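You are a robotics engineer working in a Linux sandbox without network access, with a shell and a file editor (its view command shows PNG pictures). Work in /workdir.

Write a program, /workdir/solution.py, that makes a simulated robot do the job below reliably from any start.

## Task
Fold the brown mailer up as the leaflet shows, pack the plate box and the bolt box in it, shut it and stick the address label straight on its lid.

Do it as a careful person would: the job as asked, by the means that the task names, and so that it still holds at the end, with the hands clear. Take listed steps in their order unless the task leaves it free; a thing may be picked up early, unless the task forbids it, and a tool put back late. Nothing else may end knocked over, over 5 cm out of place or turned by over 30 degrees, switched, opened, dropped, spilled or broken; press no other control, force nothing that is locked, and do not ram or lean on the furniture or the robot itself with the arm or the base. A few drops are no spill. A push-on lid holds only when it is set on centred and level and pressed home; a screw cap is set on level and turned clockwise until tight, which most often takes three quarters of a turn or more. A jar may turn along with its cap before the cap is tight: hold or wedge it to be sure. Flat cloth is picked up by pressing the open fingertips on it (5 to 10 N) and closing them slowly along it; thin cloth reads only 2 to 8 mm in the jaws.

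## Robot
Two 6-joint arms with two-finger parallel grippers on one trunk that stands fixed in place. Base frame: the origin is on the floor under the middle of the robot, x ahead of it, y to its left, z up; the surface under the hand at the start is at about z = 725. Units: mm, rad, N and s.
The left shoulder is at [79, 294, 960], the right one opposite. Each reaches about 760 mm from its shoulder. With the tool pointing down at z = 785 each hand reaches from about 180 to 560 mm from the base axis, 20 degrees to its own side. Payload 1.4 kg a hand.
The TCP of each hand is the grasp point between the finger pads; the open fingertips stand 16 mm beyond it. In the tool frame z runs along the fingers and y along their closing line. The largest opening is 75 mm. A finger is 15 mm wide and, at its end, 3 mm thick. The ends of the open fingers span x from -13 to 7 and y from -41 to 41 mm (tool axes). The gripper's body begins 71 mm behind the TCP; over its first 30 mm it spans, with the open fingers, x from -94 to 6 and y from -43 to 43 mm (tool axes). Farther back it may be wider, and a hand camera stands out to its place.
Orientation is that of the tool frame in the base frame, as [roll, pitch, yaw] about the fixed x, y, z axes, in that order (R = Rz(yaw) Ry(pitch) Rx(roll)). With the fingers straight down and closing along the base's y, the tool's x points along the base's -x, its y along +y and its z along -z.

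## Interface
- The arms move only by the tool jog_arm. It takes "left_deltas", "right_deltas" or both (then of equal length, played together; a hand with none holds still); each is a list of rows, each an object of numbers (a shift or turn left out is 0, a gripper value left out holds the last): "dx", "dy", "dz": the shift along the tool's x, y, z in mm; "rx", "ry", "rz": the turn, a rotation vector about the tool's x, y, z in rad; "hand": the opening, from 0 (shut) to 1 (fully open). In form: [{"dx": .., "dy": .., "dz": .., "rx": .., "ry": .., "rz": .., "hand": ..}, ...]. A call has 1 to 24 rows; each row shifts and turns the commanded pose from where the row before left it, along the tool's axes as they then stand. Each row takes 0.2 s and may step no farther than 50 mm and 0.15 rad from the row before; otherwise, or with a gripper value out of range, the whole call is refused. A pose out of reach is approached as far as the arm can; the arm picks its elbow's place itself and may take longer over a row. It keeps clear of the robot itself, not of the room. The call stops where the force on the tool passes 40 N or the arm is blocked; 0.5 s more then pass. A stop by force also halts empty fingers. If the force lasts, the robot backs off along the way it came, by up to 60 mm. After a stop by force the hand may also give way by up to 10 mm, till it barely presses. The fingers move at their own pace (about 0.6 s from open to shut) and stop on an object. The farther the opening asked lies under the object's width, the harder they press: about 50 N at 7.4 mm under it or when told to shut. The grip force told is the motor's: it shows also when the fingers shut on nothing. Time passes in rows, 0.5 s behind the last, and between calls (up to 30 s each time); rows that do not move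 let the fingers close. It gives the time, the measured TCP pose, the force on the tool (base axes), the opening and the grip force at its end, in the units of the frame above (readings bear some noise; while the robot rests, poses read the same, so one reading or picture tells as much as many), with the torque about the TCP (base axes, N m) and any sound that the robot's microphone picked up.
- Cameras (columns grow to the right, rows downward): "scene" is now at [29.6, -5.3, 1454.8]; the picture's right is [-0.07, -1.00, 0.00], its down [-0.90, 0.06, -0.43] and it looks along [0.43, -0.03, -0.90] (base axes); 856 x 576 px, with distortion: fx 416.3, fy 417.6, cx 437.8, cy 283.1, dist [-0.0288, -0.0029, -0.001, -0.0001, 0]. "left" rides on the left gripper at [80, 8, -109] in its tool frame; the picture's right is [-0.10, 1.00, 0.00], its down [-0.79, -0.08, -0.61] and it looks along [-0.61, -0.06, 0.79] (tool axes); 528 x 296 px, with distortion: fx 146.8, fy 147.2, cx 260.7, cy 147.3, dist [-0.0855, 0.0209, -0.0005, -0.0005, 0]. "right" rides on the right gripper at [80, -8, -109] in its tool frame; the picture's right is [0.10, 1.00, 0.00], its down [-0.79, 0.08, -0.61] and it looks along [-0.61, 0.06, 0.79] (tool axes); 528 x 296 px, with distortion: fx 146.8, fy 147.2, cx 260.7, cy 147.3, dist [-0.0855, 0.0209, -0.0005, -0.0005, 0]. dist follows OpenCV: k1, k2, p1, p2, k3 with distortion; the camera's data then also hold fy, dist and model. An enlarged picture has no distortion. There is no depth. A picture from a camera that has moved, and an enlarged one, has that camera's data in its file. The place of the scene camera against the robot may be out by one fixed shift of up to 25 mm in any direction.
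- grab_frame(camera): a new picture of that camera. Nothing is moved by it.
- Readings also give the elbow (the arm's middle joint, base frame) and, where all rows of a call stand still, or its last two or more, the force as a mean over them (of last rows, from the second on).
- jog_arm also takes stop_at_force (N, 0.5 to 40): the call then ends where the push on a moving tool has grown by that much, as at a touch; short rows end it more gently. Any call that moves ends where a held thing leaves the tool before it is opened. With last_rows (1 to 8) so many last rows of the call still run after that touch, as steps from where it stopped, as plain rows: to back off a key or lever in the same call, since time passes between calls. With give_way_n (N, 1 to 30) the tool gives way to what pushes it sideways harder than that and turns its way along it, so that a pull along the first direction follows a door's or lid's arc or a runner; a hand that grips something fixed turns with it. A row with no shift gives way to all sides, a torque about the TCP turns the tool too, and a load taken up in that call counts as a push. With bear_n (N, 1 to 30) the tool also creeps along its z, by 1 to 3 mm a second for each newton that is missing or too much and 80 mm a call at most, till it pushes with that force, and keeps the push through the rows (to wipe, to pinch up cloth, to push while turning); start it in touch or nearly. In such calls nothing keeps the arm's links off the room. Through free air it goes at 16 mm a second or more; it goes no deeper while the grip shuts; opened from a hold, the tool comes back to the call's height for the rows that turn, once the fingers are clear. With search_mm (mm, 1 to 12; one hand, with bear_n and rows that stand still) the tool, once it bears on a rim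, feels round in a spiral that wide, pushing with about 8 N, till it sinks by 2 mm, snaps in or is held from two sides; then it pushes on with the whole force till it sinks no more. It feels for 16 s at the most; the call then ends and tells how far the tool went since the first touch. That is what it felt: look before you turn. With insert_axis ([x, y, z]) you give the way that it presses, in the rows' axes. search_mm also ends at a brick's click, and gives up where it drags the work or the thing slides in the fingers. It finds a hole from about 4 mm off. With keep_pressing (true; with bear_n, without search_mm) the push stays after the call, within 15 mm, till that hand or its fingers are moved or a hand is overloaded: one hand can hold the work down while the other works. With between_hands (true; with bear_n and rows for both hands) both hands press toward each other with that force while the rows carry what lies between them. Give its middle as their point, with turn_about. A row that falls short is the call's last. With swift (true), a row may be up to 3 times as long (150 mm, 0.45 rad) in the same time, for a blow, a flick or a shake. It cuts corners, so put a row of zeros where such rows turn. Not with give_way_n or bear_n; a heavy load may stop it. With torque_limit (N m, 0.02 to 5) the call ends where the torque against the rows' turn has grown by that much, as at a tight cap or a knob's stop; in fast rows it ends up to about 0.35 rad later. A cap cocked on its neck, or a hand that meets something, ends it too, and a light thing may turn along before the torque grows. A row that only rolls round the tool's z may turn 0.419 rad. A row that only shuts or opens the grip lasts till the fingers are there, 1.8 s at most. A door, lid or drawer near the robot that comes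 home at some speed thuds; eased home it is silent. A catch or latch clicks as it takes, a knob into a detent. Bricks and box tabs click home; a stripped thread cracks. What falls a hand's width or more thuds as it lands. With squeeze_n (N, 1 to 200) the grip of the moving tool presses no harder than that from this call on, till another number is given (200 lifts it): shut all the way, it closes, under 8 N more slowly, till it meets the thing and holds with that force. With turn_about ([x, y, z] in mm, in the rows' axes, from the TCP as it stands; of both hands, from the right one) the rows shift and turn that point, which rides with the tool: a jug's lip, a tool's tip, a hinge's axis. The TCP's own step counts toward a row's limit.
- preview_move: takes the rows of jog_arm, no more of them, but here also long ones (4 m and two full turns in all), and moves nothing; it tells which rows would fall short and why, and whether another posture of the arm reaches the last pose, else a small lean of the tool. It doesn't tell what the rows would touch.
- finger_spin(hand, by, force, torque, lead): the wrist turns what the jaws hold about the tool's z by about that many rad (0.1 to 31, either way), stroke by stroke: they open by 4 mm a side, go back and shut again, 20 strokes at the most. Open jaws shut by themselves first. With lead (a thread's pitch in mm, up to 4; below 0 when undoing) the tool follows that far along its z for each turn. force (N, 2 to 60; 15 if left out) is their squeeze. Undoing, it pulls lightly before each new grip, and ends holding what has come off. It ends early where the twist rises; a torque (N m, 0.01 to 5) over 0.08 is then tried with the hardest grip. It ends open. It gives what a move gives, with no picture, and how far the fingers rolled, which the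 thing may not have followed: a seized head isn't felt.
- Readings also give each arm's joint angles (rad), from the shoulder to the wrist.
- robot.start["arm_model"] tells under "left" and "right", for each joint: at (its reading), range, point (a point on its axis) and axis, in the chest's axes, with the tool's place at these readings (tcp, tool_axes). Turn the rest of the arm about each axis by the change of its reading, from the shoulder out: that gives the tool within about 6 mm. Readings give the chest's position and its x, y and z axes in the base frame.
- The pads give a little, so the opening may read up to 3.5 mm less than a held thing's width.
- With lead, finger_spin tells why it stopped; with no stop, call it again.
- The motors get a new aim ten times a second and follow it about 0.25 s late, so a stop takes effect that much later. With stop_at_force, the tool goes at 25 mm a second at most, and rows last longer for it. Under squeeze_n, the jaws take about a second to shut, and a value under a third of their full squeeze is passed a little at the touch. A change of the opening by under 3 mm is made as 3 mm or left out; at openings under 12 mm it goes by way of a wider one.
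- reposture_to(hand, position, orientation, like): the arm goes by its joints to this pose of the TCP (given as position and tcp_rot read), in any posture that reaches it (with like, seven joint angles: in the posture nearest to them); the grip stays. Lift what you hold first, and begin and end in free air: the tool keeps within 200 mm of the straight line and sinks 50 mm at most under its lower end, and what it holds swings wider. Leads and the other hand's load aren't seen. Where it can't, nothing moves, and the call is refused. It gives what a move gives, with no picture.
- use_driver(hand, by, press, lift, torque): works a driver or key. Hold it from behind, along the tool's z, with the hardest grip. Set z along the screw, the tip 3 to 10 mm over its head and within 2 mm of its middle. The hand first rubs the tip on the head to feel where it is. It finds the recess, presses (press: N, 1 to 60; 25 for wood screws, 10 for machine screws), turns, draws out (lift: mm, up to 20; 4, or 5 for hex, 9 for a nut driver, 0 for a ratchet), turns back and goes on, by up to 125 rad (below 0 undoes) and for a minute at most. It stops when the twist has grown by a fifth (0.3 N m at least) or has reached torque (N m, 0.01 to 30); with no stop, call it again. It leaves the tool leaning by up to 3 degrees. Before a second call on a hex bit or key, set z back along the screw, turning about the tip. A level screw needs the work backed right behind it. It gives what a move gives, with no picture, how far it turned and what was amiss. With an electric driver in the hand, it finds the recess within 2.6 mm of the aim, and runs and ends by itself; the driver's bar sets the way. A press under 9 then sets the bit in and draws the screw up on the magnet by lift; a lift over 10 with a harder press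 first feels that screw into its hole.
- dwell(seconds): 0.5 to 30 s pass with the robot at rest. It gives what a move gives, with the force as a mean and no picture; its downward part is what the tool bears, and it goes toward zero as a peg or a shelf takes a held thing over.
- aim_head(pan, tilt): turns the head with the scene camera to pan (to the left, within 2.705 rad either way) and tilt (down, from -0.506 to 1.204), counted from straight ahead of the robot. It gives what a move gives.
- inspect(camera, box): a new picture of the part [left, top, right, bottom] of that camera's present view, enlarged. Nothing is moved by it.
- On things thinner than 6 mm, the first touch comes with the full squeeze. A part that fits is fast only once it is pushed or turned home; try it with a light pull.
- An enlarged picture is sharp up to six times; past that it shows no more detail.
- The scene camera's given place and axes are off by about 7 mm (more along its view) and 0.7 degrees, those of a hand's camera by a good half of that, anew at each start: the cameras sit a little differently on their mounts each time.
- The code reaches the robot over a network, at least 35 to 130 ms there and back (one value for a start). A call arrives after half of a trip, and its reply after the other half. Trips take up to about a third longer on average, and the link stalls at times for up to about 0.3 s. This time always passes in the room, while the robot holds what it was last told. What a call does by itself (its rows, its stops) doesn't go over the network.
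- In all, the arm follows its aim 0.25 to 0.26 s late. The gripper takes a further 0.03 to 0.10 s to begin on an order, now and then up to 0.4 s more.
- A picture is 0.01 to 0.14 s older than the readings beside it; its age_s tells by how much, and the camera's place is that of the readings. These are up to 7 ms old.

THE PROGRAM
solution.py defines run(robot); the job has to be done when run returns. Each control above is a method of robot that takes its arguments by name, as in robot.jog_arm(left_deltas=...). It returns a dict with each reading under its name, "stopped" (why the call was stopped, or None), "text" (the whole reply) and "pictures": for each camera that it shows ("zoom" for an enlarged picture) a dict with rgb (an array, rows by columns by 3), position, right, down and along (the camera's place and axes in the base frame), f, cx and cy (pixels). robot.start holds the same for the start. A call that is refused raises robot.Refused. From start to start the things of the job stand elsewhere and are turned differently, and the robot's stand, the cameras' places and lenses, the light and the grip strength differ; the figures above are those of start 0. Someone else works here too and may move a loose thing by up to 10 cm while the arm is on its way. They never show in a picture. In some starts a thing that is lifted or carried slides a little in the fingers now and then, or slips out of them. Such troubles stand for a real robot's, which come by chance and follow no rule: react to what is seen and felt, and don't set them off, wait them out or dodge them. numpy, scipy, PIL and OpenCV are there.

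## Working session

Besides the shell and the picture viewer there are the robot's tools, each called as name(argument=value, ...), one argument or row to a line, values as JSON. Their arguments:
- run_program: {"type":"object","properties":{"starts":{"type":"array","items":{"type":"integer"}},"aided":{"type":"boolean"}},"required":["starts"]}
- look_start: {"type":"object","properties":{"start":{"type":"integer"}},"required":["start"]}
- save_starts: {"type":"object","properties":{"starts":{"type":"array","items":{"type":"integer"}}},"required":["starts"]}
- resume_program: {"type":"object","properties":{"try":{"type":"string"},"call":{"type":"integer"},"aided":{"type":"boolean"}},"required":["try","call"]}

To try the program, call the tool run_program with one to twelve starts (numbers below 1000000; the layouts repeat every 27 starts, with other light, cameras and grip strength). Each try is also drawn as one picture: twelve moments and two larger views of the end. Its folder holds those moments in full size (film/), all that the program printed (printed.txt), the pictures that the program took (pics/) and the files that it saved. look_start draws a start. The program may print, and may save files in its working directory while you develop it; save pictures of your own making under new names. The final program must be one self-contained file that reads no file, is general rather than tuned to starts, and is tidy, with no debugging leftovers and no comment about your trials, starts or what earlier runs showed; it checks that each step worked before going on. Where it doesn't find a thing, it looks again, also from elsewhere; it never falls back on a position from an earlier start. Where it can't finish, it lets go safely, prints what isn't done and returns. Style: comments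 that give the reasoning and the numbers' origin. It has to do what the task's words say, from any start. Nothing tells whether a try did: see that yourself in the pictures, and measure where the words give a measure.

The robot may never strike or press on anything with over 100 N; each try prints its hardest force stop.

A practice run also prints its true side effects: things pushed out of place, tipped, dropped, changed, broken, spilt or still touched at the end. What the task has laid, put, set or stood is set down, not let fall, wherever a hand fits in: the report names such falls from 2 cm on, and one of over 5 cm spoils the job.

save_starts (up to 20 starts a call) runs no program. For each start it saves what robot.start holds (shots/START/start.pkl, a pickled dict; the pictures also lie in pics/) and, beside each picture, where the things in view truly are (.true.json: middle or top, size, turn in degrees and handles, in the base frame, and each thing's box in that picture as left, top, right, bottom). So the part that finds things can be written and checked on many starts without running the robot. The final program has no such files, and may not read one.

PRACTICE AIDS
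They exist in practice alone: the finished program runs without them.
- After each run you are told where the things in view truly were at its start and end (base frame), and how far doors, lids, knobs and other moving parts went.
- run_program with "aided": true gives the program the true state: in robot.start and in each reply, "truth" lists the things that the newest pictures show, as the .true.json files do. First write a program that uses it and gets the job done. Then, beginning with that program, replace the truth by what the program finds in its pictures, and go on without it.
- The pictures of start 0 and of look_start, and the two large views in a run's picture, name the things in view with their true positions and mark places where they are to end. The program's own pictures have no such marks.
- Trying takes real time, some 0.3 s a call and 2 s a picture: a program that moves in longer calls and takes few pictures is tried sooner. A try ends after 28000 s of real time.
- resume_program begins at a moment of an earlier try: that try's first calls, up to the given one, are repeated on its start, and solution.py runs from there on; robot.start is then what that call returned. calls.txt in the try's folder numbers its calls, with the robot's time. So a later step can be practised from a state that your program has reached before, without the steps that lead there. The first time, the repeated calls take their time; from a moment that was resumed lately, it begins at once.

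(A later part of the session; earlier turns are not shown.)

```bash
cd /workdir; cat src/n_place.py src/o_fold.py
```

```text
    # ------------------------------------------------------------ holding the card down

    def holder(self, hand, panel, cost, work=(), shapes=(), frames=()):
        """The best way for `hand` to stand with both fingertips on the rectangle `panel` (mailer frame), and
        its score. It keeps clear of the other hand's aims `work` and of the card as it is and in all `shapes`,
        and stays within reach if the mailer goes to `frames`. `cost` rates a spot in mm."""
        rig, (x0, x1, y0, y1, z) = self.rig, (*panel, CARD)[:5]
        options = []
        for stance, tilt, azimuth in itertools.product((62,), (0, 12, 24, 36), range(0, 360, 30)):
            for camera in (azimuth, azimuth + 180) if tilt else (azimuth,):
                R = pointing(azimuth, tilt, camera)
                dx, dy = np.abs(R[:2, 1]) * stance / 2 + 8
                if x1 - x0 > 2 * dx and y1 - y0 > 2 * dy:
                    options += [Aim((x, y, z), R, stance) for x in np.arange(x0 + dx, x1 - dx, 15)
                                for y in np.linspace(y0 + dy, y1 - dy, 5)]
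        price = np.array([0.1 * cost(*a.point[:2]) + 0.35 * np.degrees(np.arccos(-a.R[2, 2])) for a in options])
        tcp, R = stack(options)
        margin = np.min([np.minimum(rig.margin(hand, f(tcp), f.R @ R), (f(tcp)[:, 0] - self.edge - 25) / 100) for f in (self.mailer, *frames)], 0)
        other, work = rig.arms[OTHER[hand]], [a.placed(self.mailer) for a in work] + [rig.aims[OTHER[hand]]]
        poses = [pose for a in work for pose in ((a.tcp, a.R), other.true(*other.command(a)))]
        balls = arm_balls(other, *map(np.array, zip(*poses)), max(a.opening or 0 for a in work))
        worker = cKDTree(balls[0].reshape(-1, 3)), np.tile(balls[1], len(poses))
        cards = np.vstack([card_points({**self.angles, **shape}) for shape in ({}, *shapes)])
        tree = cKDTree(np.vstack([self.mailer(cards[cards[:, 2] > z + 7]), *self.things.values()]))
        best = -1e9, None, 0, 0
        for i in sorted(np.flatnonzero(margin > 0.15), key=lambda i: price[i]):
            if 20 - price[i] < best[0]:
                break
            aim = options[i].placed(self.mailer)
            centres, radii = rig.balls(hand, aim, aim.opening)
            pressed = rig.arms[hand].command(aim.moved(0, force=-26 * UP))
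            if rig.margin(hand, *pressed) < 0.08:
                continue
            distance, nearest = worker[0].query([centres, arm_balls(rig.arms[hand], *pressed, aim.opening)[0]], 12)
            apart = ((distance - worker[1][nearest]).min((0, 2)) - radii).min() - 3
            free = (tree.query([centres, centres + 25 * UP])[0] - radii).min() - 5
            score = sum(min(room, 20) / 2 + 5 * min(room - 7, 0) for room in (apart, free)) - price[i]
            if score > best[0]:
                best = score, options[i], free, apart
        if best[1] and not frames:
            self.note(f"holder {hand} free {best[2]:.0f} apart {best[3]:.0f} at {best[1].point} z {best[1].R[:, 2] * 10} x {best[1].R[:, 0] * 10}")
        return best[:2]

    def hold(self, hand, *wishes, force=26):
        """Holds the card down; the wishes are those of `holder`."""
        stand = self.holder(hand, *wishes)[1]
        if stand is None:
            raise Blocked("no place to hold the card down")
        self.stand_on(hand, stand.placed(self.mailer), force)

    def stand_on(self, hand, aim, force):
        self.travel(hand, aim.moved(25 * UP))
        self.rig.press(hand, aim, force)
        self.holding = hand

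    def let_go(self, hand, rise=30):
        aim, self.holding = self.rig.aims[hand], None
        self.rig.go({hand: [aim.moved(0), aim.moved(rise * UP)]}, step=15)

    # ------------------------------------------------------------ placing the mailer

    def space(self, frames):
        """How far (mm) the card would be from other things, and its base from the table's edge, at each frame."""
        outline = card_points(self.angles)[::5, None]
        distance = self.obstacles(card=False).query(frames(outline), distance_upper_bound=60)[0].min(0)
        corners = frames(np.array(list(itertools.product(BASE[:2], BASE[2:], [0])))[:, None])
        return np.minimum(np.minimum(distance, 60), corners[..., 0].min(0) - self.edge + 15)

    def rate(self, frames, work):
        """The room (mm; 100 for a radian from the arms' limits) that `work` would have with the mailer at each frame."""
        rig, things, card = self.rig, self.obstacles(card=False), cKDTree(card_points(self.angles))
        room = self.space(frames) + 5
        for hand in HANDS:
            arm = rig.arms[hand]
            if hand not in work and not self.side_closed('left'):
                # It will have to hold the base down, which it can to 620 mm from its first joint.
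                room = np.minimum(room, (620 - np.linalg.norm((frames(50 * SIDE[hand], 0, 0) - arm.foot)[:, :2], axis=1)) / 2)
            for step in work.get(hand, ()):
                live = np.flatnonzero(room > -15)
                aim = step.placed(frames[live])
                centres, radii = arm_balls(arm, aim.tcp, aim.R, step.opening)
                rooms = [room[live], 100 * rig.margin(hand, aim.tcp, aim.R), 100 * rig.margin(hand, *arm.command(aim)) + 4,
                         (things.query(centres, distance_upper_bound=80)[0] - radii).min(1),
                         (card.query(frames[live].local(np.swapaxes(centres[:, -LINKS:], 0, 1)), distance_upper_bound=80)[0].T - radii[-LINKS:]).min(1) + 10]
                if step.tcp[2] < 25 and step.force[2] < -5:
                    rooms.append(aim.tcp[:, 0] - self.edge - 25)
                room[live] = np.min(rooms, 0)
        return room

    def arrange(self, *works):
        """Moves the mailer, if need be, to where one of the `works` has room, and gives that work's number."""
        x, y, yaw = np.reshape(np.meshgrid(range(340, 520, 15), range(-180, 290, 20), range(-130, -45, 8)), (3, -1))
        places, rooms, handle = Frame(np.c_[x, y, 0 * x + self.table], yaw), None, self.handle()
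        worth = lambda frames, *parts: np.interp(self.rate(frames, together(*parts)), (-100, 10, 20, 35), (-320, 10, 20, 26))
        for _ in range(8):
            here = np.array([worth(self.mailer[None], work)[0] for work in works])
            if here.max() < 14 and rooms is None:
                rooms = np.max([worth(places, work, handle) for work in works], 0)
            if rooms is None or here.max() > min(rooms.max() - 6, 14):
                break
            scores = rooms - 0.02 * np.linalg.norm(places.origin - self.mailer.origin, axis=1) - 0.04 * np.abs(wrap(places.yaw - self.mailer.yaw))
            goal = places[scores.argmax()]
            self.note(f"arrange from {self.mailer.origin[:2]} {self.mailer.yaw:.0f} worth {here} to {goal.origin[:2]} {goal.yaw:.0f} worth {rooms[scores.argmax()]:.0f}")
            (self.drag if handle else self.slide)(self.route(goal))
        self.note(f"arranged {self.mailer.origin[:2]} {self.mailer.yaw:.0f} worth {here}")
        return int(here.argmax())

    def handle(self):
        """The pinch on a wall by which the box can be dragged, as work; none if it has to be slid."""
        if self.holding and self.rig.aims[self.holding].opening < 10:
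            return {self.holding: [self.rig.aims[self.holding].placed(self.mailer.inverse())]}
        return {"right": [front_grip()]} if all(map(self.side_closed, HANDS)) and self.bent("lid") < 45 else {}

    def bent(self, *creases):
        return sum(self.angles.get(name, 0.0) for name in creases)

    def side_closed(self, hand):
        return self.bent(f"{hand} outer") > 78 and self.bent(f"{hand} outer", f"{hand} top", f"{hand} inner") > 250

    def route(self, goal):
        """Frames that lead the mailer to `goal` past the other things. It may turn either way round."""
        start, best = self.mailer, (np.inf,)
        shifts = np.array(list(itertools.product(range(-120, 121, 15), range(-120, 121, 15), [0])), float)
        links = (np.linalg.norm(shifts[:, None] - shifts, axis=-1) / 10) ** 2
        spin = wrap(goal.yaw - start.yaw)
        for angle in [spin] + [spin - 360 * np.sign(spin)] * int(abs(spin) > 90):
            parts = np.linspace(0, 1, int(max(abs(angle) / 10, np.linalg.norm(goal.origin - start.origin) / 25)) + 3)
            stations = [Frame(start.origin + (goal.origin - start.origin) * t + shifts, np.full(len(shifts), start.yaw + angle * t)) for t in parts]
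            costs = [np.maximum(20 - self.space(f), 0) ** 2 + np.maximum(f.origin[:, 0] - 530, 0) ** 2 / 10 + 4 for f in stations]
            costs[0] = costs[-1] = np.where(shifts.any(1), np.inf, 0)
            chain, cost = cheapest_chain(costs, links)
            best = min(best, (cost, [f[i] for f, i in zip(stations, chain)]), key=lambda b: b[0])
        self.note(f"route cost {best[0]:.0f} space {min(self.space(f[None])[0] for f in best[1]):.0f}")
        return best[1]

    def slide(self, frames, force=20):
        """Draws the mailer along `frames`, or the first of them, by two fingertips of one hand."""
        self.release()
        self.park()
        for count in (10, 6, 4, 2):
            stroke = frames[:count]
            score, stand, hand = max(((*self.holder(h, part, lambda x, y: np.hypot(x, y - 30) / 2, (), (), stroke), h) for h in HANDS
                                      for part in ([LID] if self.bent('lid') > 45 else [BASE] + [FLAPS[h]] * (self.bent(f'{h} outer') < 8))), key=lambda option: option[0])
            if score > -20:
                break
        if stand is None:
            raise Blocked("the mailer is out of reach")
        self.note(f"slide {hand} {len(stroke)} of {len(frames)} score {score:.0f} at {stand.point} z {stand.R[:, 2] * 10}")
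        self.stand_on(hand, stand.placed(self.mailer), force)
        # The card's friction on the table, about 0.35, bends the wrist back unless it is fed forward.
        aims = [stand.placed(frame) for frame in stroke]
        self.rig.go({hand: [b.moved(0, force=force * (0.4 * (b.point - a.point) / (np.linalg.norm(b.point - a.point) + 3) - UP))
                            for a, b in zip(aims, aims[1:])] + [aims[-1].moved(0, force=-force * UP)]}, step=20, swing=0.12)
        self.mailer = stroke[-1]
        self.let_go(hand)
        self.park()
        if self.look(place=(15, 6)) < 0.7:
            self.find_mailer()
            self.look(place=(15, 4))

    def drag(self, frames):
        """Moves the box along `frames` by the wall that a hand holds."""
        self.park()
        self.hold_front()
        rig, hand = self.rig, self.holding
        held = rig.aims[hand]
        grip = rig.here(hand, held.at).moved(0, held.opening, -3 * UP).placed(self.mailer.inverse())
        rig.go({hand: [grip.placed(frame) for frame in frames]}, step=15, swing=0.06)
        rig.go({hand: rig.aims[hand].moved(0, force=held.force)}, step=8)
        self.mailer = frames[-1]
        self.look(place=(8, 3))

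    # ------------------------------------------------------------ folding

    def play(self, hand, aims, **options):
        """Plays aims given in the mailer's frame. A hand that holds the card down leans against their push."""
        paths = {hand: [a.placed(self.mailer) for a in aims]}
        if self.holding == OTHER[hand]:
            stand = self.rig.aims[self.holding]
            paths[self.holding] = [stand.moved(0, force=stand.force * UP - 0.7 * a.force * (1 - UP))
                                   for a in paths[hand]]
        self.rig.go(paths, **options)

    def track(self, hand, aims, stride=2, **options):
        """Plays pushes a few at a time, each time making up for how far the soft arm has fallen short.
        That is done along the push only: friction ties the finger to the card in the other ways."""
        bias = 0.0
        for k in range(0, len(aims), stride):
            part = aims[k:k + stride]
            self.play(hand, [a.moved(bias * unit(a.force), force=a.force) for a in part], **options)
            miss = part[-1].point - self.mailer.local(self.rig.tip(hand, part[-1].at))
            bias = np.clip(bias + 0.7 * miss @ unit(part[-1].force) * (not self.dry), -20, 20)
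            self.trace(f"miss {miss} bias {bias:.0f}", hand)

    def pry(self, move, rolls=(26, 44)):
        """The first hold on the edge is only as deep as the card is thick; once the flap stays up a little,
        the finger takes it again from lower down."""
        rig, hand, hinge, stand, inner, wide = self.rig, move.hand, move.hinge, move.stand, move.inner, move.wide
        self.travel(hand, stand.moved(25 * UP).placed(self.mailer))
        self.play(hand, [stand.moved(6 * UP)], step=8)
        miss = (stand.point - self.mailer.local(rig.tip(hand, stand.at))) * (1 - UP)
        both = Aim(stand.tcp + move.R @ inner(0) + miss, move.R, wide, at=inner(0))
        self.play(hand, [both.moved(3 * UP), both, both.moved(0, force=-10 * UP)], step=8)
        push, axis = -23 * UP, self.mailer.R @ np.cross(hinge.flat, hinge.raised)
        for _ in range(2):
            rig.go({hand: rig.here(hand, inner(0.6 * wide)).moved(0, force=push)}, step=8)
        rig.go({hand: [rig.aims[hand].moved(0, 0, push)] * 3}, squeeze_n=14)
        pivot = rig.here(hand, inner(rig.opening(hand)))

        def rolled(angle, opening, width, part=1.0):
            # The squeeze draws the inner fingertip towards the crease, where it would catch: pull against that.
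            force = part * push - 4 * min(angle / 25, 1) * self.mailer.R @ hinge.flat
            return Aim(pivot.point, turn(axis * np.radians(angle)) @ pivot.R, opening, force, inner(width))
        for k, roll in enumerate(rolls):
            if k:
                rig.go({hand: [rolled(1, 0, move.length + 8)] * 3}, squeeze_n=14)
            width = rig.opening(hand)
            rig.go({hand: [rolled(a, 0, width) for a in np.linspace(k, roll, 8)]}, swing=0.06)
            self.trace(f"rolled from {width:.0f}", hand)
            rig.go({hand: [rolled(roll, wide, wide)] * 3}, squeeze_n=200)
            rig.go({hand: [rolled(a, wide, wide, 1 if k + 1 < len(rolls) else 0.4) for a in np.linspace(roll, 1, 4)]}, swing=0.1)
        last = rig.aims[hand]
        rig.go({hand: [last.moved(0), last.moved(45 * UP)]}, step=12)

    def start_flap(self, move):
        """Pries a flap while the other hand holds the base."""
        self.arrange(move.work)
        self.hold(OTHER[move.hand], BASE, lambda x, y: abs(x + 40 * SIDE[move.hand]) + abs(y), move.work[move.hand], force=15)
        self.pry(move)
        self.let_go(OTHER[move.hand])

    def start_side(self, hand):
        self.start_flap(Pry(hand, crease(f"{hand} inner", {}), 61, AWAY, 22))
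        self.angles.update({f"{hand} top": 10, f"{hand} inner": 10})

    def fold_front(self):
        moves = [FrontFold(hand) for hand in HANDS]
        move = moves[self.arrange(*[m.work for m in moves])]
        hand, arc = move.hand, move.arc
        self.hold(OTHER[hand], (-100, 100, 0, 58), lambda x, y: abs(x + SIDE[hand] * 30) + 2 * y, move.work[hand], move.shapes)
        self.pry(move.pry)
        self.trace("pried", hand)
        self.play(hand, move.entry, step=10)
        self.track(hand, arc[:14], step=10)
        self.play(hand, arc[14:], step=8)
        self.rig.wait(8)
        self.trace("over", hand)
        self.play(hand, [a.moved(0) for a in arc[:5:-1]] + [arc[6].moved(vec(0, -10, 50))], step=15)
        self.angles.update({"front": 95, "left front ear": -40, "right front ear": -40})
        self.let_go(OTHER[hand])

    def start_wing(self, move):
        self.start_flap(move.pry)
        self.angles[f"{move.hand} wing"] = 20

    def fold_back(self, move):
        hand, grip = move.hand, move.grip
        self.arrange(move.work)
        self.travel(hand, move.entry[0].placed(self.mailer))
        self.hold(OTHER[hand], BASE, lambda x, y: abs(x) - 2 * y, move.first[::2], [{"back": a} for a in (70, 86)])
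        self.play(hand, move.entry, step=10)
        self.play(hand, [grip(0, 0, w, 24, 5) for w in (40, 30, 20, 10, 7)], step=10)
        self.play(hand, [grip(0, 0, 0, 24, 6)] * 3, squeeze_n=12)
        self.trace("pinched", hand)
        self.track(hand, move.first, step=12)
        self.trace("up", hand)
        # The lid would come down on a hand that stands on the base, so that hand moves to the side flap.
        self.play(hand, [grip(a) for a in (74, 64, 54, 44)], step=20)
        self.let_go(OTHER[hand], 70)
        self.angles["back"] = 44
        self.hold(OTHER[hand], FLAPS[OTHER[hand]], lambda x, y: abs(x), move.second[::2], [{"back": a} for a in (90, 110, 125, move.over)])
        self.track(hand, move.second, step=12)
        self.rig.wait(8)
        self.trace("over", hand)
        self.play(hand, [grip(a) for a in np.linspace(move.over, 82, 7)], step=20)
        self.play(hand, [grip(82).moved(0, 30)] * 2, squeeze_n=200)
        self.play(hand, [grip(82).moved(-60 * grip(82).R[:, 2], 30)], step=15)
        self.angles.update({"back": 81, f"{hand} wing": 5})
        self.let_go(OTHER[hand])

    def pusher(self, hand, stations):
        """Aims for a shut fingertip at each station (point, push, the card's shape there; mailer frame).
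        Of all chains of attitudes, it takes the one that keeps best clear of card, things and joint limits."""
        rig, R = self.rig, self.mailer.R @ ATTITUDES
        other, costs = rig.balls(OTHER[hand]), []
        for k, (point, push, shape) in enumerate(stations):
            tree = cKDTree(np.vstack([self.mailer(card_points(shape)), *self.things.values()]))
            # Neither edge of the triangular finger may pass through the card.
            edges = np.vstack([R @ edge for edge in (vec(0, 0, -1), unit(vec(-1, 0, -1)))])
            crossed = Card(self.mailer, shape).cast(self.mailer(point), edges).min(1).reshape(2, -1).min(0) < 100
            cost = np.where(crossed, np.inf, 0.0)
            # The first station must also be open to a hand that comes in along its fingers.
            for back in (0,) if k else (0, 25, 55):
                tcp = self.mailer(point) - np.einsum("nij,nj->ni", R, leading(ATTITUDES, push)) - back * R[..., 2]
                margin = rig.margin(hand, tcp, R)
                cost += np.where(margin > 0.08, (40 * np.maximum(0.35 - margin, 0)) ** 2, np.inf)
                good = np.isfinite(cost)
                centres, radii = balls = arm_balls(rig.arms[hand], tcp[good], R[good], 0)
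                free = np.minimum(tree.query(centres, distance_upper_bound=70)[0], centres[..., 2] - self.table) - radii
                # The farther a part is from the fingertip, the less sure its place.
                need = np.minimum(0.35 * (np.linalg.norm(centres - self.mailer(point), axis=-1) - 10), 25)
                cost[good] += (np.maximum(need - free, 0) ** 2 * 8 / (np.maximum(need, 0) + 3)).max(1) + np.maximum(45 - gap(balls, other), 0) ** 2
            costs.append(cost)
        chain, total = cheapest_chain(costs, SWING_COST)
        self.note(f"pusher cost {total:.0f}", *[f"{np.degrees(np.arctan2(*R[1::-1, 2])):.0f}/{np.degrees(np.arccos(-R[2, 2])):.0f}/{np.degrees(np.arctan2(*R[1::-1, 0])):.0f}" for R in ATTITUDES[chain]])
        return [Aim(point, R, 0, push, leading(R, push)) for (point, push, _), R in zip(stations, ATTITUDES[chain])]

    def push_flap(self, hand, name, over, rest, spot, force, seconds=5):
        """Pushes the standing flap `name` to the angle `over` by a finger on `spot` (panel, x, y), keeps it
        there till the crease has set, and backs out. It should spring back to `rest`."""
        start = self.angles.get(name, 0)
        way = np.sign(over - start)

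        def station(angle, behind, force):
            shape = {**self.angles, name: angle}
            point, normal = outside(shape, *spot, behind if way > 0 else -behind - CARD)
            return point, way * force * normal, shape
        angles = np.linspace(start + 5 * way, over, int(abs(over - start) / 14) + 2)
        first, *arc = self.pusher(hand, [station(start, 18, 1e-3)] + [station(a, 0, force) for a in angles])
        clear = first.moved(-55 * first.R[:, 2])
        self.travel(hand, clear.placed(self.mailer))
        self.play(hand, [first], step=15)
        self.track(hand, arc, 3, step=12)
        self.rig.wait(seconds)
        self.play(hand, [a.moved(0) for a in arc[::-1]] + [first, clear], step=25)
        self.angles[name] = rest
        self.trace("done", hand)

    def fold_ear(self, hand, wall):
        name, holds = f"{hand} {wall} ear", self.holding
        if not holds:
            self.hold(OTHER[hand], FLAPS[OTHER[hand]], lambda x, y: abs(x), force=20)
        self.push_flap(hand, name, 158, 90, (name, SIDE[hand] * 149, 86 if wall == "back" else -86), 1.0)

    def right_wall(self, hand, wall):
        spot = (f"{hand} wing", SIDE[hand] * 128, 195) if wall == "back" else ("front", SIDE[hand] * 70, -108)
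        self.push_flap(hand, wall, 96, 79, spot, 1.0 if wall == "back" else 3.0, 1)

    def flatten_wing(self, hand):
        name = f"{hand} wing"
        self.push_flap(hand, name, -15, 0, (name, SIDE[hand] * 135, 195), 1.2, 4)

    def close_side(self, move):
        rig, hand, root = self.rig, move.hand, move.root
        self.travel(hand, move.entry[0].placed(self.mailer))
        if not self.holding:
            self.hold(OTHER[hand], BASE, lambda x, y: abs(x + 50 * SIDE[hand]) + abs(y), move.work[hand], [move.shape(90, 90)], force=22)
        self.look()
        self.play(hand, move.entry, step=10)
        self.track(hand, move.lift, 4, step=12)
        self.trace("lifted", hand)
        self.track(hand, move.bend, step=10)
        # The inner wall passes the ears only while the outer one stands within 84 to 91 degrees.
        for shift in np.outer((0, 3, -3, 6, -6), root.flat):
            bias = np.zeros(3)
            for aim in move.close[:5]:
                for _ in range(3):
                    self.play(hand, [aim.moved(bias + shift, force=aim.force)], step=6)
                    miss = aim.point + shift - self.mailer.local(rig.tip(hand, fingertip(aim.R, root.flat, rig.opening(hand))))
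                    bias = np.clip(bias + 0.8 * miss * (1, 0, 0.6) * (not self.dry), (-15, 0, -5), (15, 0, 8))
                    if abs(miss[0]) < 1.6 and miss[2] > -4:
                        break
                if miss[2] < -8:
                    self.trace(f"jam {miss}", hand)
                    break
            else:
                break
        self.play(hand, [a.moved(bias * (1, 0, 0) + shift, force=a.force) for a in move.close[5:]], step=6)
        self.play(hand, [move.shut.moved(0, 13, -8 * UP)] * 2)
        self.trace(f"shut palm {self.mailer.local(self.rig.tip(hand, PALM))}", hand)
        self.latch_side(move)

    def latch_side(self, move):
        """Rolling the hand about its palm works as a cam, and brings the tabs over their slots."""
        rig, hand, clicks = self.rig, move.hand, self.rig.clicks

        def press(roll, force, squeeze, opening=0):
            rig.go({hand: [Aim(point, self.mailer.R @ move.attitude(roll), opening, -force * UP, PALM)] * 3}, step=8, swing=0.04, squeeze_n=squeeze)
        for force in (3, 14, 20, 24):
            point = rig.tip(hand, PALM)
            press(7, force, 9)
        for roll, squeeze in ((7, 16), (11, 16), (15, 16), (19, 16), (23, 16), (7, 6), (7, 25), (15, 25), (23, 25)):
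            if rig.clicks > clicks:
                break
            press(roll, 24, squeeze)
        self.trace(f"latch {roll} {squeeze} clicks {rig.clicks - clicks}", hand)
        press(3, 24, 200, 22)
        self.angles.update({f"{hand} outer": 90, f"{hand} top": 82, f"{hand} inner": 97})
        # The hand stays on the finished wall, to hold the box and to move it.
        self.release()
        press(3, 16, 200, 4)
        press(8, 16, 200, 4)
        self.holding = hand

    def release(self):
        """Takes the hand that holds the mailer off it."""
        hand = self.holding
        if not hand:
            return
        aim = self.rig.aims[hand]
        if np.array_equal(aim.at, PALM):
            R = self.mailer.R @ SideRoll(hand).attitude(0)
            self.rig.go({hand: [Aim(aim.point, R, 30, force * UP, PALM) for force in [aim.force[2]] * 3 + [0]]}, step=8)
        elif aim.opening == 0:
            self.rig.go({hand: [aim.moved(0)] + [aim.moved(0, 24)] * 2}, step=8)
        self.let_go(hand, 80)
        self.travel(hand, self.home(hand))
```

```bash
cd /workdir; cat src/p_pack.py src/q_shut.py src/r_label.py src/s_steps.py
```

```text
    # ------------------------------------------------------------ packing

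    def remember(self, name, block):
        self.blocks[name], self.things[name] = block, block.points()
        if name == "label":
            self.things["feeder"] = Block(block(0, FEEDER_BEHIND, -FEEDER[2] / 2), block.R, FEEDER).points()

    def survey(self, names):
        """Finds the named things with the scene camera, moving the arms out of its way as need be.
        Gives those that it did not find."""
        missing = list(names)
        for aside in (400, 120, 560):
            for hand in {"right" if name == "label" else "left" for name in missing} - {self.holding}:
                self.travel(hand, self.home(hand, aside))
            view = self.view("scene")
            for name in list(missing):
                block = locate_thing(view, name, self.table + FEEDER[2] * (name == "label"))
                if block is not None:
                    block, matched, _ = fit_block(self.view("scene", block.points()), name, block, (5, 5, 0, 0, 0, 3), (6, 4, 3, 2, 2))
                    self.note(f"survey {name} {block.centre} {block.yaw:.1f} share {matched:.2f}")
                    self.remember(name, block)
                    missing.remove(name)
            if not missing:
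                break
        return missing

    def choose_grip(self, name):
        """The left hand's grip (an aim in the box's own axes) and the box's turn in the mailer that leave most room."""
        block, best, cloud = self.blocks[name], (-np.inf,), self.things.pop(name)
        tree, way = self.obstacles(), lowering(name)
        for lean, end, along in itertools.product(range(-40, 41, 10), (0, 180), (-20, -10, 0, 10, 20)):
            grip = box_grip(name, lean, end, along)
            picks = [grip.placed(block).moved(up * UP) for up in (0, 60)]
            room = min(self.clearance("left", picks, tree, table=False).min(), 100 * self.reach("left", picks))
            for flip in (0, 180):
                puts = [grip.placed(Block(place.centre, place.R @ yawed(flip), place.size)).moved(0, block.size[1] + 4) for place in way]
                rooms = room, self.room("left", puts, ("lid", "tuck", "left wing", "right wing")), 4 * self.room("left", puts, PANELS) + 20
                score = sum(min(r, 25) + 4 * min(r - 10, 0) for r in rooms) - 0.2 * abs(along) - 0.15 * abs(lean)
                if score > best[0]:
                    best = score, grip, yawed(flip), rooms, (lean, end, along, flip)
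        self.note("grip", name, best[4], np.array(best[3]))
        self.things[name] = cloud
        return best[1:3]

    def pick(self, name):
        """Takes the box off the table. Gives it as a block in the tool's frame, and its turn in the mailer."""
        rig = self.rig
        for _ in range(4):
            block, (grip, flip) = self.blocks[name], self.choose_grip(name)
            self.travel("left", grip.placed(block).moved(50 * UP))
            mend = rig.settle("left", grip.placed(block).moved(50 * UP))
            view = self.view("left")
            seen, matched, _ = fit_block(view, name, block, (8, 8, 0, 0, 0, 4))
            self.note(f"hover {(seen.centre - block.centre) * 10} {seen.yaw - block.yaw:.1f} share {matched:.2f}")
            self.seen_block(view, seen)
            if matched > 0.7:
                break
            # It has been moved since it was last seen.
            if self.survey([name]):
                raise GiveUp(f"the {name} is not to be seen")
        else:
            raise Blocked(f"the {name} does not show in the hand's camera")
        rig.go({"left": [mend(grip.placed(seen).moved(up * UP)) for up in (20, 0)]}, step=10)
        rig.go({"left": [rig.aims["left"].moved(0, 0)] * 6}, squeeze_n=20)
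        self.trace("gripped", "left")
        if abs(rig.opening("left") - seen.size[1] + 1) > 5:
            raise Blocked(f"the {name} is not between the fingers")
        p, R = rig.pose("left")
        del self.things[name]
        rig.go({"left": rig.aims["left"].moved(30 * UP)}, step=10)
        return Block((seen.centre - p) @ R * (1, 0, 1), grip.R.T, seen.size), flip

    def pack(self, name):
        rig, way = self.rig, lowering(name)
        self.arrange({"left": [box_grip(name, 15, 180, 0).placed(place) for place in way[::2]]})
        self.release()
        if self.survey([name]):
            raise GiveUp(f"the {name} is not to be seen")
        held, flip = self.pick(name)
        carrying = lambda place: Aim(place.centre, place.R @ flip @ held.R.T, 0, at=held.centre).placed(self.mailer)
        self.carry("left", held, carrying(way[0]).moved(15 * UP))
        p, R = rig.pose("left")
        view = self.view("left")
        seen, matched, _ = fit_block(view, name, Block(p + R @ held.centre, R @ held.R, held.size), (8, 1, 3, 1, 5, 1))
        self.note(f"held {held.centre * 10} {(seen.centre - p) @ R * 10} {np.degrees(rotvec(held.R.T @ R.T @ seen.R))} share {matched:.2f}")
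        self.seen_block(view, seen)
        mend = rig.settle("left", carrying(way[1]))
        rig.go({"left": [mend(carrying(place)) for place in way[2:]]}, step=5)
        self.trace(f"down {self.mailer.local(rig.tip('left', held.centre))}", "left")
        rig.go({"left": [rig.aims["left"].moved(0, held.size[1] + 6)] * 3}, squeeze_n=200)
        last = rig.aims["left"]
        rig.go({"left": [last.moved(25 * last.R @ held.R[:, 2]), mend(carrying(way[0])).moved(0, last.opening)]}, step=10)
        self.trace("out", "left")
        self.packed.add(name)

    def carry(self, hand, held, goal):
        self.rig.arms[hand].load = np.array([(*p, 5) for p in held.points(20)])
        try:
            self.travel(hand, goal)
        finally:
            self.rig.arms[hand].load = np.zeros((0, 4))

    def seen_block(self, view, block):
        pass

    # ------------------------------------------------------------ shutting

    def hold_front(self):
        """The right hand pinches the front wall and presses it down."""
        if self.holding:
            return
        grip = front_grip()
        self.travel("right", grip.moved(55 * UP).placed(self.mailer))
        self.play("right", [grip], step=12)
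        self.play("right", [grip.moved(0, 0)] * 4, squeeze_n=30)
        self.rig.go({"right": self.rig.here("right").moved(0, 0, -14 * UP)}, step=8, squeeze_n=200)
        self.holding = "right"

    def fold_wing(self, hand):
        rig = self.rig
        self.arrange(WingFold(hand, self.angles).work)
        self.release()
        move = WingFold(hand, self.angles)
        grip = lambda *a: move.grip(*a).placed(self.mailer)
        self.travel(hand, grip(move.first, 40, 55))
        mend = rig.settle(hand, grip(move.first, 40))
        rig.go({hand: [mend(grip(move.first))] * 3}, squeeze_n=200)
        self.trace("pinched", hand)
        rig.go({hand: [mend(grip(a)) for a in np.linspace(move.first, move.over, 20)]}, swing=0.14)
        rig.wait(5)
        self.trace("over", hand)
        rig.go({hand: [grip(a) for a in np.linspace(move.over, 88, 8)] + [grip(88, 36)] * 2 + [grip(88, 36, 55)]}, swing=0.14)
        self.angles[f"{hand} wing"] = 86

    def fold_tuck(self):
        self.hold_front()
        move = TuckFold(self.angles)
        self.travel("left", move.entry[0].placed(self.mailer))
        self.play("left", move.entry[1:], step=15)
        self.play("left", move.arc[:1] * 3, squeeze_n=200)
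        self.trace("pinched", "left")
        self.play("left", move.arc, step=30, swing=0.09)
        self.rig.wait(7)
        self.trace("over", "left")
        self.play("left", move.forward, step=20)
        self.rig.wait(3)
        self.play("left", move.out, step=15)
        self.angles = {**self.angles, "lid": -2, "tuck": 68}

    def fold_lid(self):
        self.hold_front()
        move = LidFold(dict(self.angles))
        self.travel("left", move.entry.placed(self.mailer))
        self.play("left", move.bend, step=10)
        self.angles.update({"lid": 10, "tuck": 150})
        self.trace(f"bent {self.mailer.local(self.rig.tip('left', PALM))}", "left")
        self.release()
        self.track("left", move.carry, 3, step=12)
        self.trace("carried", "left")
        self.play("left", move.roll, swing=0.08)
        self.trace("rolled", "left")
        self.track("left", move.press, step=8)
        self.play("left", [move.pressing(90, 90, 74, force) for force in (8, 8, 14, 14)])
        self.rig.wait(5)
        self.trace(f"pressed {self.mailer.local(self.rig.tip('left', self.rig.aims['left'].at))}", "left")
        self.angles.update({"lid": 90, "tuck": 90})
        self.let_go("left", 50)

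    def trace(self, tag, hand):
        pass

    # ------------------------------------------------------------ labelling

    def label_grips(self):
        """The right hand's best grips on the label where it lies."""
        feeder, options = Frame(self.blocks["label"].centre, self.blocks["label"].yaw), []
        tree = cKDTree(np.vstack([cloud for name, cloud in self.things.items() if name != "label"]))
        for corner, lean, flip in itertools.product((1, -1), range(-45, 46, 15), (0, 180)):
            grip = LabelGrip(corner, lean, flip)
            aims = [a.placed(feeder) for a in (*grip.hooking(), *grip.peeling())]
            room = min(100 * self.reach("right", aims), self.clearance("right", aims, tree).min() + 16)
            options.append((min(room, 15) - 0.05 * abs(lean - 20 * corner), grip))
        options.sort(key=lambda option: -option[0])
        self.note("label grips", *[f"{s:.0f}:{g.corner}/{g.lean}/{g.flip}" for s, g in options[:6]])
        return [grip for score, grip in options[:5] if score > options[0][0] - 5]

    def take_label(self, grip):
        rig, hand, block = self.rig, "right", self.blocks["label"]
        feeder = Frame(block.centre, block.yaw)
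        hover, *hook = grip.hooking()
        self.travel(hand, hover.placed(feeder))
        mend = rig.settle(hand, hover.placed(feeder))
        view = self.view(hand)
        seen, matched, whole = fit_block(view, "label", block, (8, 8, 2, 0, 0, 4))
        self.note(f"hover {(seen.centre - block.centre) * 10} {seen.yaw - block.yaw:.1f} share {matched:.2f} {whole:.2f}")
        self.seen_block(view, seen)
        feeder = Frame(seen.centre, seen.yaw)
        rig.go({hand: [mend(a.placed(feeder)) for a in hook]}, step=5)
        self.trace("hooked", hand)
        rig.go({hand: [mend(grip.pinching(PEEL, w).placed(feeder)) for w in np.r_[np.linspace(hover.opening, 0, 8), 0, 0]]}, squeeze_n=200)
        self.trace("pinched", hand)
        rig.go({hand: [mend(a.placed(feeder)) for a in grip.peeling()]}, step=4)
        self.trace("peeled", hand)
        del self.things["label"]

    def dab(self, points, force):
        """Presses on each of the points (mailer frame) with a shut fingertip of the left hand. It draws
        towards the front as it does so: a push the other way lets the tuck jump out."""
        rig, options = self.rig, [[Aim(p, R, 0, at=fingertip(R, UP, -2)).placed(self.mailer) for p in points] for R in ATTITUDES if R[2, 2] < -0.85]
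        aims = max(options, key=lambda aims: min(self.reach("left", [a.moved(up * UP) for a in aims for up in (0, 50)]), 0.3) - 0.3 * aims[0].R[2, 2])
        self.travel("left", aims[0].moved(35 * UP))
        mend, push = rig.settle("left", aims[0].moved(15 * UP)), self.mailer.R @ vec(0, -2.5, -force)
        for aim in map(mend, aims):
            rig.go({"left": [aim.moved(12 * UP), aim, aim.moved(0, force=-6 * UP)] + [aim.moved(0, force=push)] * 3 + [aim, aim.moved(12 * UP)]}, step=10)
        self.let_go("left", 35)

    def lay_label(self, grip):
        rig, hand, spot = self.rig, "right", Frame(self.mailer(LABEL_SPOT), self.mailer.yaw)
        hover, *lay = [a.placed(spot) for a in grip.laying()]
        held = grip.held()
        self.carry(hand, held, hover.moved(25 * UP))
        mend = rig.settle(hand, hover)
        p, R = rig.pose(hand)
        block = Block(p + R @ held.centre, R @ held.R, held.size)
        view = self.view("scene", block.points())
        seen, matched, whole = fit_block(view, "label", block, (8, 8, 1, 2, 2, 8))
        self.note(f"held {(seen.centre - block.centre) @ block.R * 10} {np.degrees(rotvec(block.R.T @ seen.R)) * 10} share {matched:.2f} {whole:.2f}")
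        self.seen_block(view, seen)
        # Slide and turn the hand in the label's plane till the label lies as planned.
        slip = Frame((seen.centre - block.centre) @ block.R * (1 - UP), np.degrees(rotvec(block.R.T @ seen.R))[2])
        undo = Frame(-slip.origin @ slip.R, -slip.yaw)
        aims = [mend(a.placed(undo).placed(spot)) for a in grip.laying() + [grip.pinching(SLOPE, 20)]]
        rig.go({hand: aims[0]})
        self.trace("hover", hand)
        rig.go({hand: aims[1:5]}, step=4)
        self.trace("laid", hand)
        rig.go({hand: [aims[-1]] * 3})
        self.trace("open", hand)
        rig.go({hand: [aims[-1].moved(a.point - aims[4].point) for a in aims[5:7]]}, step=5)
        self.trace("away", hand)
        self.travel(hand, self.home(hand))

    # ------------------------------------------------------------ the steps and their checks

    def withdraw(self):
        """Opens the hands a little, and backs them out along their fingers and upwards."""
        for hand in sorted(HANDS, key=lambda h: h == self.holding):
            here = self.rig.here(hand).moved(0, min(self.rig.opening(hand) + 14, OPEN))
            if np.linalg.norm(here.point - self.home(hand).point) > 40:
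                back = here.moved(-35 * here.R[:, 2])
                try:
                    self.rig.go({hand: [here] * 3 + [back, back.moved(45 * UP)]}, step=12, squeeze_n=200)
                except Blocked:
                    pass
        self.holding = None

    def ensure(self, what, done, step, *doubts, tries=3):
        """Takes `step` till a look at the mailer shows that it is `done`."""
        for count in range(tries + 1):
            if done():
                return
            if count == tries:
                raise GiveUp(what)
            self.begun(what, count)
            try:
                step()
                self.park()
            except Blocked as reason:
                self.note(f"BLOCKED {what}: {reason}")
                self.trace("blocked", "left")
                self.withdraw()
                self.park()
            if self.look(*doubts) < 0.55:
                self.release()
                self.find_mailer()
                self.look(*doubts, place=(15, 4))

    def begun(self, what, count):
        pass

    def get_ready(self):
        self.robot.aim_head(pan=0.08, tilt=1.05)
        if self.find_mailer() < 0.5:
            raise GiveUp("the mailer is not to be seen")
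        self.note_room()
        self.calibrate()
        self.look()
        self.note_room()

    def note_room(self):
        view = self.view("scene")
        self.edge, self.things["leaflet"] = locate_edge(view, self.table), locate_leaflet(view, self.table)
        missing = self.survey(SIZES)
        if missing:
            raise GiveUp(f"the {missing[0]} is not to be seen")
        self.park()

    def fold_walls(self):
        within = lambda low, high, *creases: lambda: low <= self.bent(*creases) <= high
        # The inner side walls can be pried only while nothing else stands in the hand's way.
        for hand in HANDS:
            self.ensure(f"the {hand} side does not come off the table", within(11, 70, f"{hand} top", f"{hand} inner"),
                        lambda: self.start_side(hand), sweep(f"{hand} inner", -10, 30))
        self.ensure("the front wall does not stand", within(76, 115, "front"), self.fold_front,
                    sweep("front", 0, 120), *[sweep(f"{hand} front ear", -60, 20) for hand in HANDS])
        moves = [BackFold(hand) for hand in HANDS]
        move = moves[self.arrange(*[m.work for m in moves])]
        wing = f"{move.hand} wing"
        self.ensure("the lid does not come off the table", lambda: self.bent(wing) > 11 or self.bent("back") > 66,
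                    lambda: self.start_wing(move), sweep(wing, 0, 40))
        self.ensure("the back wall does not stand", within(66, 110, "back"), lambda: self.fold_back(move),
                    sweep("back", 0, 100, 10), sweep(wing, -20, 40), *[sweep(f"{hand} back ear", -40, 20) for hand in HANDS])

    def fold_side(self, hand):
        within = lambda low, high, *creases: lambda: low <= self.bent(*creases) <= high
        move, wing = SideRoll(hand), f"{hand} wing"
        self.arrange(move.work)
        for wall in ("back", "front"):
            ear = f"{hand} {wall} ear"
            self.ensure(f"the {ear} is not folded in", within(72, 115, ear), lambda: self.fold_ear(hand, wall),
                        sweep(ear, -40, 120), sweep(wall, 60, 100, 10), sweep(wing, -20, 60))
        for wall in ("back", "front"):
            self.ensure(f"the {wall} wall has sunk", within(73, 115, wall), lambda: self.right_wall(hand, wall), sweep(wall, 60, 100, 10), sweep(wing, -20, 60))
        self.ensure(f"the {wing} is in the way", within(-40, 14, wing), lambda: self.flatten_wing(hand), sweep(wing, -20, 60))
        if not self.handle():
            self.release()
        self.ensure(f"the {hand} side wall is not locked", lambda: self.side_closed(hand), lambda: self.close_side(move),
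                    [move.shape(up, over) for up, over in ((0, 20), (25, 40), (50, 40), (50, 70), (50, 100), (70, 140))],
                    *[sweep(wall, 70, 100, 10) for wall in ("back", "front")])

    def pack_boxes(self):
        for name in ("plate box", "bolt box"):
            self.ensure(f"the {name} is not packed", lambda: name in self.packed, lambda: self.pack(name))

    def shut(self):
        """Shuts the box where the label can be laid on it too, and gives the grip for that."""
        for hand in HANDS:
            wing = f"{hand} wing"
            self.ensure(f"the {wing} is not folded in", lambda: 78 <= self.bent(wing) <= 110, lambda: self.fold_wing(hand), sweep(wing, -20, 120))
        grips = self.label_grips()
        shutting = together(TuckFold(self.angles).work, LidFold({**self.angles, "tuck": 68}).work, {"right": [front_grip()]})
        grip = grips[self.arrange(*[together(shutting, grip.work) for grip in grips])]
        self.ensure("the tuck is not folded", lambda: self.bent("tuck") > 50, self.fold_tuck, sweep("lid", -30, 30, 10), sweep("tuck", 0, 100))
        self.ensure("the lid is not shut", lambda: self.bent("lid") > 70, self.fold_lid, sweep("lid", 0, 90, 10))
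        self.dab([vec(0, -35, 64)], 11)
        return grip

    def label(self, grip):
        self.park()
        self.look(sweep("lid", 70, 90, 10))
        self.take_label(grip)
        self.lay_label(grip)
        self.dab([LABEL_SPOT + (x, y, 0) for y in (25, 0, -25) for x in (-30, 0, 30)], 11)
        self.park()
```

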